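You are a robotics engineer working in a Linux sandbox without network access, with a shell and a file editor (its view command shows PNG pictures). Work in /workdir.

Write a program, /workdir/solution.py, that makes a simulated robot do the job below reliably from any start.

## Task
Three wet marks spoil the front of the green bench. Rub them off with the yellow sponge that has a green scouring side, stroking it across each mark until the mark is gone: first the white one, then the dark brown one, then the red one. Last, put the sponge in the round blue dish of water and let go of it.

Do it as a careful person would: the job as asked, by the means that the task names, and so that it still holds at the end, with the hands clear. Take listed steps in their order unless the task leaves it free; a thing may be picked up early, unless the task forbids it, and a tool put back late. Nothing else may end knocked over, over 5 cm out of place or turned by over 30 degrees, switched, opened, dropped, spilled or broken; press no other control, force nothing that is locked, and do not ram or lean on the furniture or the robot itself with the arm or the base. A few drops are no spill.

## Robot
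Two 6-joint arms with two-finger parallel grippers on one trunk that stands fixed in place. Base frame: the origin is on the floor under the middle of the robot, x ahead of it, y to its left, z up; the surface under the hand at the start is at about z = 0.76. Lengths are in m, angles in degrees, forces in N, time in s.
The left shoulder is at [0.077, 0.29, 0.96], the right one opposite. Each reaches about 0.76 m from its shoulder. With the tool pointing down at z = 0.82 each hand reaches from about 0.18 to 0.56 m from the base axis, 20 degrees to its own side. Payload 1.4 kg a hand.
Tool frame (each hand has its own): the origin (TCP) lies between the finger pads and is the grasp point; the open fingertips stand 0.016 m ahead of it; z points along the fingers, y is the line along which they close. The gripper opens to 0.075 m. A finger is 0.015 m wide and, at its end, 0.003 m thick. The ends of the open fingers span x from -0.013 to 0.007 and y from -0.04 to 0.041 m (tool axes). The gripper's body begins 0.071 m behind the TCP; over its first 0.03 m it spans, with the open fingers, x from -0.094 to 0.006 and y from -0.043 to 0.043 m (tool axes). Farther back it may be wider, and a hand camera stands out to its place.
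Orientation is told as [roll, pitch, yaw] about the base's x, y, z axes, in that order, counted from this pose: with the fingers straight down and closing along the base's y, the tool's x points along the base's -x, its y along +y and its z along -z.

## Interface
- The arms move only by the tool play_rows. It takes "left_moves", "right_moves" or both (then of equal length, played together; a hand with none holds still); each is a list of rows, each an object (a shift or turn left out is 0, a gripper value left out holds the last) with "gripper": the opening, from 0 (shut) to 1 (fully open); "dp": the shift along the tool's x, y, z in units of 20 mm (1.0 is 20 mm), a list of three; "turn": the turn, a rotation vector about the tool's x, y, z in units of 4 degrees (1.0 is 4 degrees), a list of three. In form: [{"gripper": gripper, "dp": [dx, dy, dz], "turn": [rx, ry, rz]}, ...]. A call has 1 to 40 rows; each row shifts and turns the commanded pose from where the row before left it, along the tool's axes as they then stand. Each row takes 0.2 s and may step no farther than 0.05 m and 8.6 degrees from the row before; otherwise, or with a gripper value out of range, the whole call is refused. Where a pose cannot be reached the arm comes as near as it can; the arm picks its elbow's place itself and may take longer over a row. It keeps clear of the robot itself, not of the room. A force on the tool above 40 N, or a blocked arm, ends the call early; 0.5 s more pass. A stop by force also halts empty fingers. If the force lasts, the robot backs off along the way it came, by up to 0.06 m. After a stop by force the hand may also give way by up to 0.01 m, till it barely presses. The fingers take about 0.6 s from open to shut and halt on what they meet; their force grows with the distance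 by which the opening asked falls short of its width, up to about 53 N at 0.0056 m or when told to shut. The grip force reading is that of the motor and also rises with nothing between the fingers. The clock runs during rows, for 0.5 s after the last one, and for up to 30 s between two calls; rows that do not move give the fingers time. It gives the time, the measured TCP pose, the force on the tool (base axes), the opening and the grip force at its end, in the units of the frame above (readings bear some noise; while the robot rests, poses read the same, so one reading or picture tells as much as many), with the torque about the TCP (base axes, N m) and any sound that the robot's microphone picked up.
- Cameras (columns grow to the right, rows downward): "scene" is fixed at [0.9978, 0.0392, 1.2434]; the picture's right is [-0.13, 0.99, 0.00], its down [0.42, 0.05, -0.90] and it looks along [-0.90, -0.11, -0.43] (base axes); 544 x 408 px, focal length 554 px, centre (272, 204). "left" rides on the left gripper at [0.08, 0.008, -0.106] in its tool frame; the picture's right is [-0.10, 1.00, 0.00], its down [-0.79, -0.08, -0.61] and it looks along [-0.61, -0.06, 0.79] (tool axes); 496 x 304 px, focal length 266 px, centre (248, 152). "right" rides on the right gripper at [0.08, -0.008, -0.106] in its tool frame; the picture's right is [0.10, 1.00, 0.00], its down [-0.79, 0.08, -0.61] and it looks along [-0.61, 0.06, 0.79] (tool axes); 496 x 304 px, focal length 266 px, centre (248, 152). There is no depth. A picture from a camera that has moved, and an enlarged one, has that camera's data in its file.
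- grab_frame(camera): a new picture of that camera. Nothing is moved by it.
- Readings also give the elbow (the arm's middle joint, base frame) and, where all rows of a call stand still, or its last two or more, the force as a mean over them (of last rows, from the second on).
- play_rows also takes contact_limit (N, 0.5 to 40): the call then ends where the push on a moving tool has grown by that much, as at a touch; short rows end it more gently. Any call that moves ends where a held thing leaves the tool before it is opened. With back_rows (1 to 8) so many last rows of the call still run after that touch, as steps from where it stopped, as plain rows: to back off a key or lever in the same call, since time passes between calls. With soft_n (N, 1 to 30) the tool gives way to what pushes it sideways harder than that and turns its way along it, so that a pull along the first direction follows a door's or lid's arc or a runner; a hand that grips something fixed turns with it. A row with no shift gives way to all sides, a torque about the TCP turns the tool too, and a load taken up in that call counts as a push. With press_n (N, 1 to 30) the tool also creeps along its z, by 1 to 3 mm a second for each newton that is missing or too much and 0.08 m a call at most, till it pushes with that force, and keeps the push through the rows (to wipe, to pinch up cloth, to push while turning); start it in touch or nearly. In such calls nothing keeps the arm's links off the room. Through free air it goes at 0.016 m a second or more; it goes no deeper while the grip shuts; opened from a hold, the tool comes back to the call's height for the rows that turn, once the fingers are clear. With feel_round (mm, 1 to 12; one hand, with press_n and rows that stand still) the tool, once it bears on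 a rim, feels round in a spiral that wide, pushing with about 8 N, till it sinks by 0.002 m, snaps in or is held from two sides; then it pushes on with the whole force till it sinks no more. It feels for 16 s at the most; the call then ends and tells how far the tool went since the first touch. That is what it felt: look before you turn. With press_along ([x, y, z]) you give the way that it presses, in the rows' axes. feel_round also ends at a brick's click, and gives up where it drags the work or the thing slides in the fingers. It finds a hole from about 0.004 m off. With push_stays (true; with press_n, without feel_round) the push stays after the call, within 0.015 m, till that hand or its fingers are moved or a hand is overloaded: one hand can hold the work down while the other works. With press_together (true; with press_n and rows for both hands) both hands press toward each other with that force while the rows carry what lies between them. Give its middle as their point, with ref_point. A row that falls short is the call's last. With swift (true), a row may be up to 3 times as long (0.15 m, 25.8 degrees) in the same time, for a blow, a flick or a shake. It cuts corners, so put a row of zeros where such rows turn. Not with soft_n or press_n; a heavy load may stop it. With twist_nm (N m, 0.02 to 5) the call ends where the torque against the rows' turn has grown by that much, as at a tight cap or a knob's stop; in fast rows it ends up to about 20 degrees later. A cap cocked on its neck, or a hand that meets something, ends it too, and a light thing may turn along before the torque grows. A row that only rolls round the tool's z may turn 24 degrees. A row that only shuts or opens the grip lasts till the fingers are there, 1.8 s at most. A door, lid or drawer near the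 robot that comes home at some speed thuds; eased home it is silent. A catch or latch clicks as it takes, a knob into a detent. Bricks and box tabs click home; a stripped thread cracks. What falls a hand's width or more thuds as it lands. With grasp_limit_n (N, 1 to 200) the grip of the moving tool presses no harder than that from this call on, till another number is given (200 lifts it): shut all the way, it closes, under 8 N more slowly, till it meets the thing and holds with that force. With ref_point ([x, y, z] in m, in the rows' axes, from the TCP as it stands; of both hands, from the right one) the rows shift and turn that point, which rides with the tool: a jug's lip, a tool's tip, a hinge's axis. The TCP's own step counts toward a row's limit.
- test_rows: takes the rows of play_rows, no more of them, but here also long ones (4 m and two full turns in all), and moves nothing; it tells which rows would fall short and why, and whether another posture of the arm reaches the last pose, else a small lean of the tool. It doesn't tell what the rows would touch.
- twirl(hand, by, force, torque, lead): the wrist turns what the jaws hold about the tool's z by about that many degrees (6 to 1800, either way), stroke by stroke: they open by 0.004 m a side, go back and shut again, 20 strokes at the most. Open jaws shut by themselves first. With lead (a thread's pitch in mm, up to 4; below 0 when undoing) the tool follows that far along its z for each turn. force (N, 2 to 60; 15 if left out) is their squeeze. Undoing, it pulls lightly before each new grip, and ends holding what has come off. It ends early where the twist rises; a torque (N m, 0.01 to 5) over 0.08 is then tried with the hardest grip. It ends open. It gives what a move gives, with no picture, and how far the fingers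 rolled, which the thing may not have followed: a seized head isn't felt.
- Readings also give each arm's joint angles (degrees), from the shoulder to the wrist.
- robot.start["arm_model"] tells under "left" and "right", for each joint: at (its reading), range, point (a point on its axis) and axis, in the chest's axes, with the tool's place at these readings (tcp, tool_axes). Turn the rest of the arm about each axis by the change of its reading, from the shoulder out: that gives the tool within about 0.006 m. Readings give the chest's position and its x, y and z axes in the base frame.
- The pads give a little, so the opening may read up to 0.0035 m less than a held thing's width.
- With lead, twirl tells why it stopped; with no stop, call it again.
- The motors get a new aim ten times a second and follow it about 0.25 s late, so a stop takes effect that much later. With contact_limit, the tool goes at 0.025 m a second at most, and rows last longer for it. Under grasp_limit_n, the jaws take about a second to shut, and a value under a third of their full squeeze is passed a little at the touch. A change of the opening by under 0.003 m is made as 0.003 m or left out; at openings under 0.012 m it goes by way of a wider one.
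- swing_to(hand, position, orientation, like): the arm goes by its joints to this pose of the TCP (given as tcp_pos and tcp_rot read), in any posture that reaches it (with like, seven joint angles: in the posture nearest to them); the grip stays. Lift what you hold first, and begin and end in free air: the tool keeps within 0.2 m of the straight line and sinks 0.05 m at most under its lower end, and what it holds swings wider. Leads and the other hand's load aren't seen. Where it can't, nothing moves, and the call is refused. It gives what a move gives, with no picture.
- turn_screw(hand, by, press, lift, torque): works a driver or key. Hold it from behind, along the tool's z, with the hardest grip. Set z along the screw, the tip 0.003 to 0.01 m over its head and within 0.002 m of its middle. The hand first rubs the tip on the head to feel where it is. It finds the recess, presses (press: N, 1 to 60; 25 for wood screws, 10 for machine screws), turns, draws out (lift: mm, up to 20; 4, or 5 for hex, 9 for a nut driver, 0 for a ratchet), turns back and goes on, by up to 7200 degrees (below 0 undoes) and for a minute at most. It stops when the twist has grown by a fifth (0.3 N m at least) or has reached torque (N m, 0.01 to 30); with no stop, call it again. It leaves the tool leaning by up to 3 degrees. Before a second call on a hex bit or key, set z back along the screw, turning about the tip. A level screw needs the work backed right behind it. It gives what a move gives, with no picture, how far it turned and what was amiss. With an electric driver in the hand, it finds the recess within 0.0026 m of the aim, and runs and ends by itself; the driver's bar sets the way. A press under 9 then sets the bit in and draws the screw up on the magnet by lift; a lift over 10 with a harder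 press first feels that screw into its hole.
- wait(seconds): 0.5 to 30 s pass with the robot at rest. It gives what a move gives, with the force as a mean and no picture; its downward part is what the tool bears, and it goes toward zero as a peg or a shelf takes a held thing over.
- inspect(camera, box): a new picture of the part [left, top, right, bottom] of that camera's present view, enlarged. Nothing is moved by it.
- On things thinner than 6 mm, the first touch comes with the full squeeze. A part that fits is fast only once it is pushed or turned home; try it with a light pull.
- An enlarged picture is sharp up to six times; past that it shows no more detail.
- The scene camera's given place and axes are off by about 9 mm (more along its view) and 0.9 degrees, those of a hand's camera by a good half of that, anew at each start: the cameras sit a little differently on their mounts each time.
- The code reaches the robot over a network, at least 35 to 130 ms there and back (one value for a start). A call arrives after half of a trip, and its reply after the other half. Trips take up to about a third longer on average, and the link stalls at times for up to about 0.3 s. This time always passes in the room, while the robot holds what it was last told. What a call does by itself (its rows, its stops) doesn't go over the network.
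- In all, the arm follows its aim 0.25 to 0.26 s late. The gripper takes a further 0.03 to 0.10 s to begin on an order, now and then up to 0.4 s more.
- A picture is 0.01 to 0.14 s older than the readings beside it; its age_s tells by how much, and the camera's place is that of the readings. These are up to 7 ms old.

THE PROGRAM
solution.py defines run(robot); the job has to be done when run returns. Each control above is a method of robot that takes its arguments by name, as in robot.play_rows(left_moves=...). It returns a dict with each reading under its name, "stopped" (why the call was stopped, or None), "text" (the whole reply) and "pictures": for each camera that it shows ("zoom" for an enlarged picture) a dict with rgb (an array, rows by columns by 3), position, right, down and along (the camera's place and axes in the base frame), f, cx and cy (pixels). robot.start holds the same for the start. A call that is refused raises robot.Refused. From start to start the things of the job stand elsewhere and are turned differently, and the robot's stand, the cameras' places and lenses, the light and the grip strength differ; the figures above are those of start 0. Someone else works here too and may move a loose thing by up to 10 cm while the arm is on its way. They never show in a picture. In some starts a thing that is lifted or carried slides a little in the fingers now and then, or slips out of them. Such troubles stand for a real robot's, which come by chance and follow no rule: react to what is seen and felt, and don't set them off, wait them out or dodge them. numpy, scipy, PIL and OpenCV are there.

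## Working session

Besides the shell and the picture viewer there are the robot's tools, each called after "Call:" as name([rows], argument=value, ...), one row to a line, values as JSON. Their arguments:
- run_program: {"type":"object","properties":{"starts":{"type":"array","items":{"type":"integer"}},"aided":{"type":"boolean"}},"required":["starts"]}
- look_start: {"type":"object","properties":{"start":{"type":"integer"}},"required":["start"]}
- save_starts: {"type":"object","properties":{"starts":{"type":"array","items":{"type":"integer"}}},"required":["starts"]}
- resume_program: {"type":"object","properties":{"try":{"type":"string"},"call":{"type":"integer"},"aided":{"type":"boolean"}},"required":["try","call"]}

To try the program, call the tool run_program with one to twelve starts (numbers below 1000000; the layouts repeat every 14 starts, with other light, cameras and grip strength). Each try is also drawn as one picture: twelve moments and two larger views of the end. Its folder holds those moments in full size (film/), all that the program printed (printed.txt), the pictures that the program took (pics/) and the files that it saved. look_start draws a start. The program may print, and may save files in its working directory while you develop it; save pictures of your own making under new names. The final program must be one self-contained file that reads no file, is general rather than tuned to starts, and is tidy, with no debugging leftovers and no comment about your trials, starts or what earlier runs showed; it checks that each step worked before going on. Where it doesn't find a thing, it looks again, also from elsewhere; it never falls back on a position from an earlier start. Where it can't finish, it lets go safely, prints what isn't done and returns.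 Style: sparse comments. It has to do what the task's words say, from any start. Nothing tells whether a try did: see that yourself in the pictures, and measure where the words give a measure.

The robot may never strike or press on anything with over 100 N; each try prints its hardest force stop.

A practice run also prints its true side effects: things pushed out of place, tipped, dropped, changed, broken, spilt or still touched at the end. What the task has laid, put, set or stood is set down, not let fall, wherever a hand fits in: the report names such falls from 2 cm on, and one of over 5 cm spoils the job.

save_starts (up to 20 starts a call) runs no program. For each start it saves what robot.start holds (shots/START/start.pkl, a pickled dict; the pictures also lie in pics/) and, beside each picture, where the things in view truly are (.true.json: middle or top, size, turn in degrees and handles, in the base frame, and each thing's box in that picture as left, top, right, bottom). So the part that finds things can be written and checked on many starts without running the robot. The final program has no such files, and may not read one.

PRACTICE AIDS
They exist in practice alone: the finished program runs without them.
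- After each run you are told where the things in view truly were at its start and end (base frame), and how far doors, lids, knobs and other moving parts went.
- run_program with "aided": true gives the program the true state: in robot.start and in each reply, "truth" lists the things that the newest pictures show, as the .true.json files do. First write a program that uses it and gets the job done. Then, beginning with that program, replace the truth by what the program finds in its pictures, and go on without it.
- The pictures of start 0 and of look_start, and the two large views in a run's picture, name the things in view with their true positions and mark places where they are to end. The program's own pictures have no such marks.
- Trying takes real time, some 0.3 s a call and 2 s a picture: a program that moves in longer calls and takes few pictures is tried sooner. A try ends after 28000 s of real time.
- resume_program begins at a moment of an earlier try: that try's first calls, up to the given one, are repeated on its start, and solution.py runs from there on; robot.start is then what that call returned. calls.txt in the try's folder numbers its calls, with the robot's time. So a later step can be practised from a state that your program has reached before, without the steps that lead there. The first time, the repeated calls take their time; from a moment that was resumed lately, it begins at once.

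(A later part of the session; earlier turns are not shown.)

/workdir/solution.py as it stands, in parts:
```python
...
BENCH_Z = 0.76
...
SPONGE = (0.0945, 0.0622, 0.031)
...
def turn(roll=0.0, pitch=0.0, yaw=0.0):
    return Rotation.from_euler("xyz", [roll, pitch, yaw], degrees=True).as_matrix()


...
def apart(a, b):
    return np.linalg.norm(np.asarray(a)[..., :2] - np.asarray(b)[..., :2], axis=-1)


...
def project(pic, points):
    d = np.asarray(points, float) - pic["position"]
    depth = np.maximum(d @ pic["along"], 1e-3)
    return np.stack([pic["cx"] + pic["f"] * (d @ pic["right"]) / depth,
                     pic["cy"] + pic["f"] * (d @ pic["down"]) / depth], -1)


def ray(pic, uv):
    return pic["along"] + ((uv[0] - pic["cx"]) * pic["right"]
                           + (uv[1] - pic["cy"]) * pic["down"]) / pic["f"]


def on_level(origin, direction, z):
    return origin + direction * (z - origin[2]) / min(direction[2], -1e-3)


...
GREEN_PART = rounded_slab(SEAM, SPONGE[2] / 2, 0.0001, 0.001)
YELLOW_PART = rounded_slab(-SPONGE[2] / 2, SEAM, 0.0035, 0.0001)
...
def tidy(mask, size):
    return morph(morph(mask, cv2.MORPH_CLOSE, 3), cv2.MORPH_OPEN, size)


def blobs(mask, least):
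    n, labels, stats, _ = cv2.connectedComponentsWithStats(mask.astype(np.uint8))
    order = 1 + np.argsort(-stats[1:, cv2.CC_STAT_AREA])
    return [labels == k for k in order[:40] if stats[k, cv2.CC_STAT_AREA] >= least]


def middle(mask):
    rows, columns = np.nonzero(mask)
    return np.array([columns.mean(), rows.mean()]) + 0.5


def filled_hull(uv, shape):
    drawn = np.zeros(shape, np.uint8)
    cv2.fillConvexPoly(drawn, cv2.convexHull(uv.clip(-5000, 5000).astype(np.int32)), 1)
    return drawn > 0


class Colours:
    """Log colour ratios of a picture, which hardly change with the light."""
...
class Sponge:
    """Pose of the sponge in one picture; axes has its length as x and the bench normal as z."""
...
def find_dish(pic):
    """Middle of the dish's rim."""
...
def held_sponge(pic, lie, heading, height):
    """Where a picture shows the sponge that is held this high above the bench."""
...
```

View /workdir/dev/t.png

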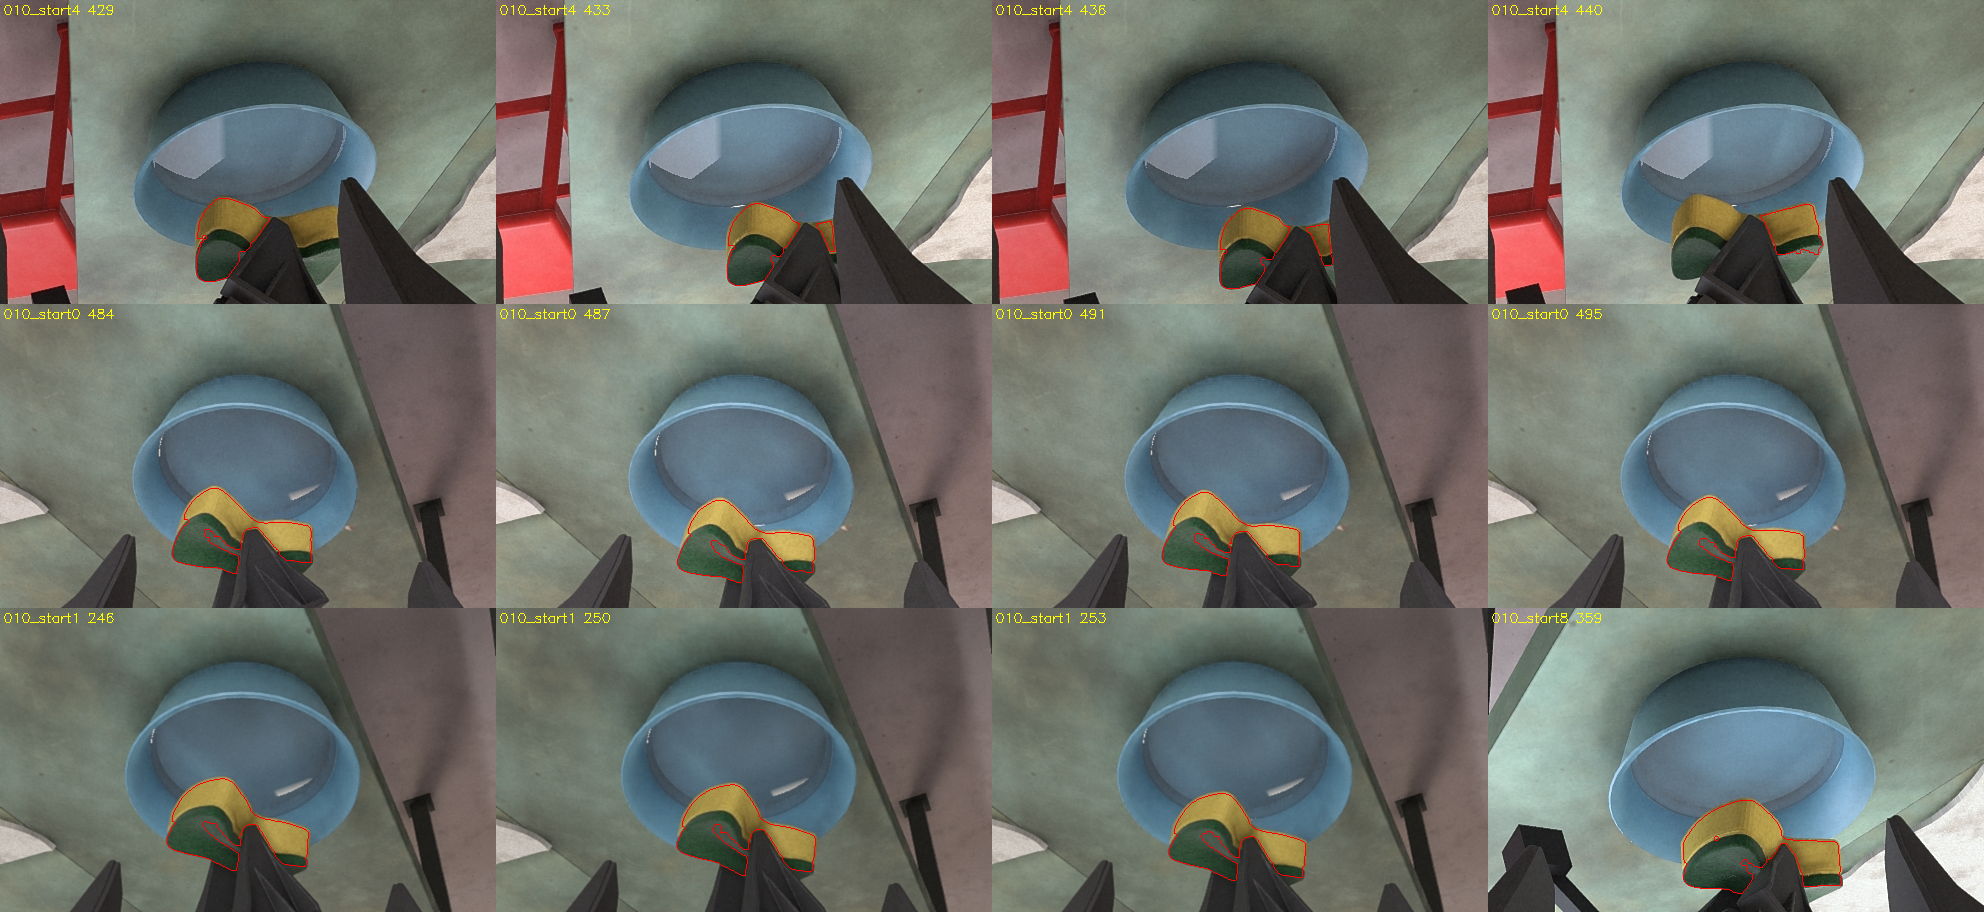

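```bash
cd /workdir && cat > dev/held.py <<'E'
import pickle,cv2,numpy as np,sys,re,glob
sys.path.insert(0,'/workdir')
import solution as S
from solution import *
S.dev=lambda *a: None
def lobes(part, waist):
    """The two halves of a slab that is pinched in its middle."""
    ends = part[part[:, 0] > 0]
    lobe = np.r_[ends, ends * [0.55, 0.9, 1], ends * [0, waist, 1]]
    return lobe, lobe * [-1, 1, 1]
def held(pic, lie, heading, height, near):
    c = Colours(pic)
    level = BENCH_Z + SPONGE[2] / 2 + height
    yellow = np.zeros_like(c.yellow)
    for blob in blobs(tidy(c.yellow, 3), 60):
        if apart(on_level(pic["position"], ray(pic, middle(blob)), level), near) < 0.13:
            yellow |= blob
    if yellow.sum() < 150:
        return None,None,None
    evidence = np.where(yellow, 1, np.where(c.metal, 0, -0.5)).astype(np.float32)
    place = on_level(pic["position"], ray(pic, middle(yellow)), level)
    axes = turn(Sponge.LIES[lie][0], 0, heading)
    for _ in range(3):
        band, cover = (np.any([filled_hull(project(pic, lobe @ axes.T + place), yellow.shape)
                               for lobe in lobes(part, WAIST)], 0) for part in (YELLOW_PART, GREEN_PART))
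        if lie == "flat":
            band &= ~cover
        scores = cv2.matchTemplate(np.pad(evidence, 60), band.astype(np.float32), cv2.TM_CCORR)
        shift = np.array(cv2.minMaxLoc(scores)[3]) - 60
        place = on_level(pic["position"], ray(pic, project(pic, place) + shift), level)
    return place,band,scores.max()/max(band.sum(),1)
WAIST=float(sys.argv[1]); ims=[]
for d in ('010_start4','010_start0','010_start1','010_start8'):
    L=pickle.load(open(f'runs/{d}/log.pkl','rb'))['pics']; log=open(f'runs/{d}/log.txt').read().splitlines()
    floor=[float(re.search(r'\[\s*(\S+)\s+(\S+)\s+(\S+)',l.split(']',1)[1]).group(3)) for l in log if ' touch ' in l][-2]
    for k,(n,t,pic,pose,tr) in enumerate(L):
        if 'hover' in t:
            w=L[k-1][2]; dish=find_dish(w); T={x['name']:x for x in (L[k-1][4] or [])+tr}
            true=(np.array(T['sponge']['centre'])-T['blue water dish']['centre'])[:2]
            h=pose[2]-floor-.004
            p,band,sc=held(w,'flat',pose[5],h,pose[:3]); old=S.held_sponge(w,'flat',pose[5],h+.004)
            print(d,n,'new err',(p-dish)[:2]-true,'old',(old-dish)[:2]-true,'dz',round(T['sponge']['centre'][2]-p[2],4),round(sc,2))
            im=w['rgb'][...,::-1].copy(); cv2.drawContours(im,cv2.findContours(band.astype(np.uint8),1,1)[0],-1,(0,0,255),1); ims.append(cv2.resize(im,(496,304)))
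while len(ims)%4: ims.append(ims[0]*0)
cv2.imwrite('dev/t.png',np.vstack([np.hstack(ims[k:k+4]) for k in range(0,len(ims),4)]))
E
python dev/held.py 0.5
```

```text
010_start4 427 new err [ 0.0038 -0.0096] old [-0.0002 -0.004 ] dz 0.0043 0.61
010_start4 430 new err [ 0.0023 -0.0095] old [-0.0298  0.0065] dz 0.004 0.63
010_start4 434 new err [ 0.0031 -0.0061] old [-0.0262  0.0102] dz 0.0047 0.39
010_start4 437 new err [ 0.0031 -0.0077] old [ 0.0042 -0.0038] dz 0.005 0.43
010_start4 441 new err [ 0.0039 -0.0107] old [0.0321 0.0183] dz 0.0043 0.65
010_start0 482 new err [-0.0002 -0.0019] old [-0.0062 -0.0095] dz -0.0047 0.69
010_start0 485 new err [ 0.0013 -0.0009] old [-0.0026 -0.0195] dz -0.0041 0.7
010_start0 488 new err [ 0.0016 -0.0001] old [-0.0053 -0.0083] dz -0.0037 0.7
010_start0 492 new err [0.0025 0.0004] old [-0.0017 -0.0187] dz -0.0022 0.7
010_start0 496 new err [0.0013 0.0004] old [-0.0027 -0.0192] dz -0.003 0.7
010_start1 247 new err [0.0011 0.0023] old [-0.0065 -0.0191] dz -0.0044 0.68
010_start1 251 new err [0.0008 0.0013] old [-0.0069 -0.0209] dz -0.0047 0.64
010_start1 254 new err [0.0006 0.0009] old [-0.0077 -0.0211] dz -0.0055 0.66
010_start8 360 new err [ 0.0019 -0.002 ] old [-0.0007  0.0062] dz 0.0039 0.69
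010_start8 363 new err [ 0.0041 -0.005 ] old [0.0025 0.0014] dz 0.004 0.68
010_start8 366 new err [ 0.0015 -0.0039] old [0.0008 0.0011] dz 0.0049 0.67
```

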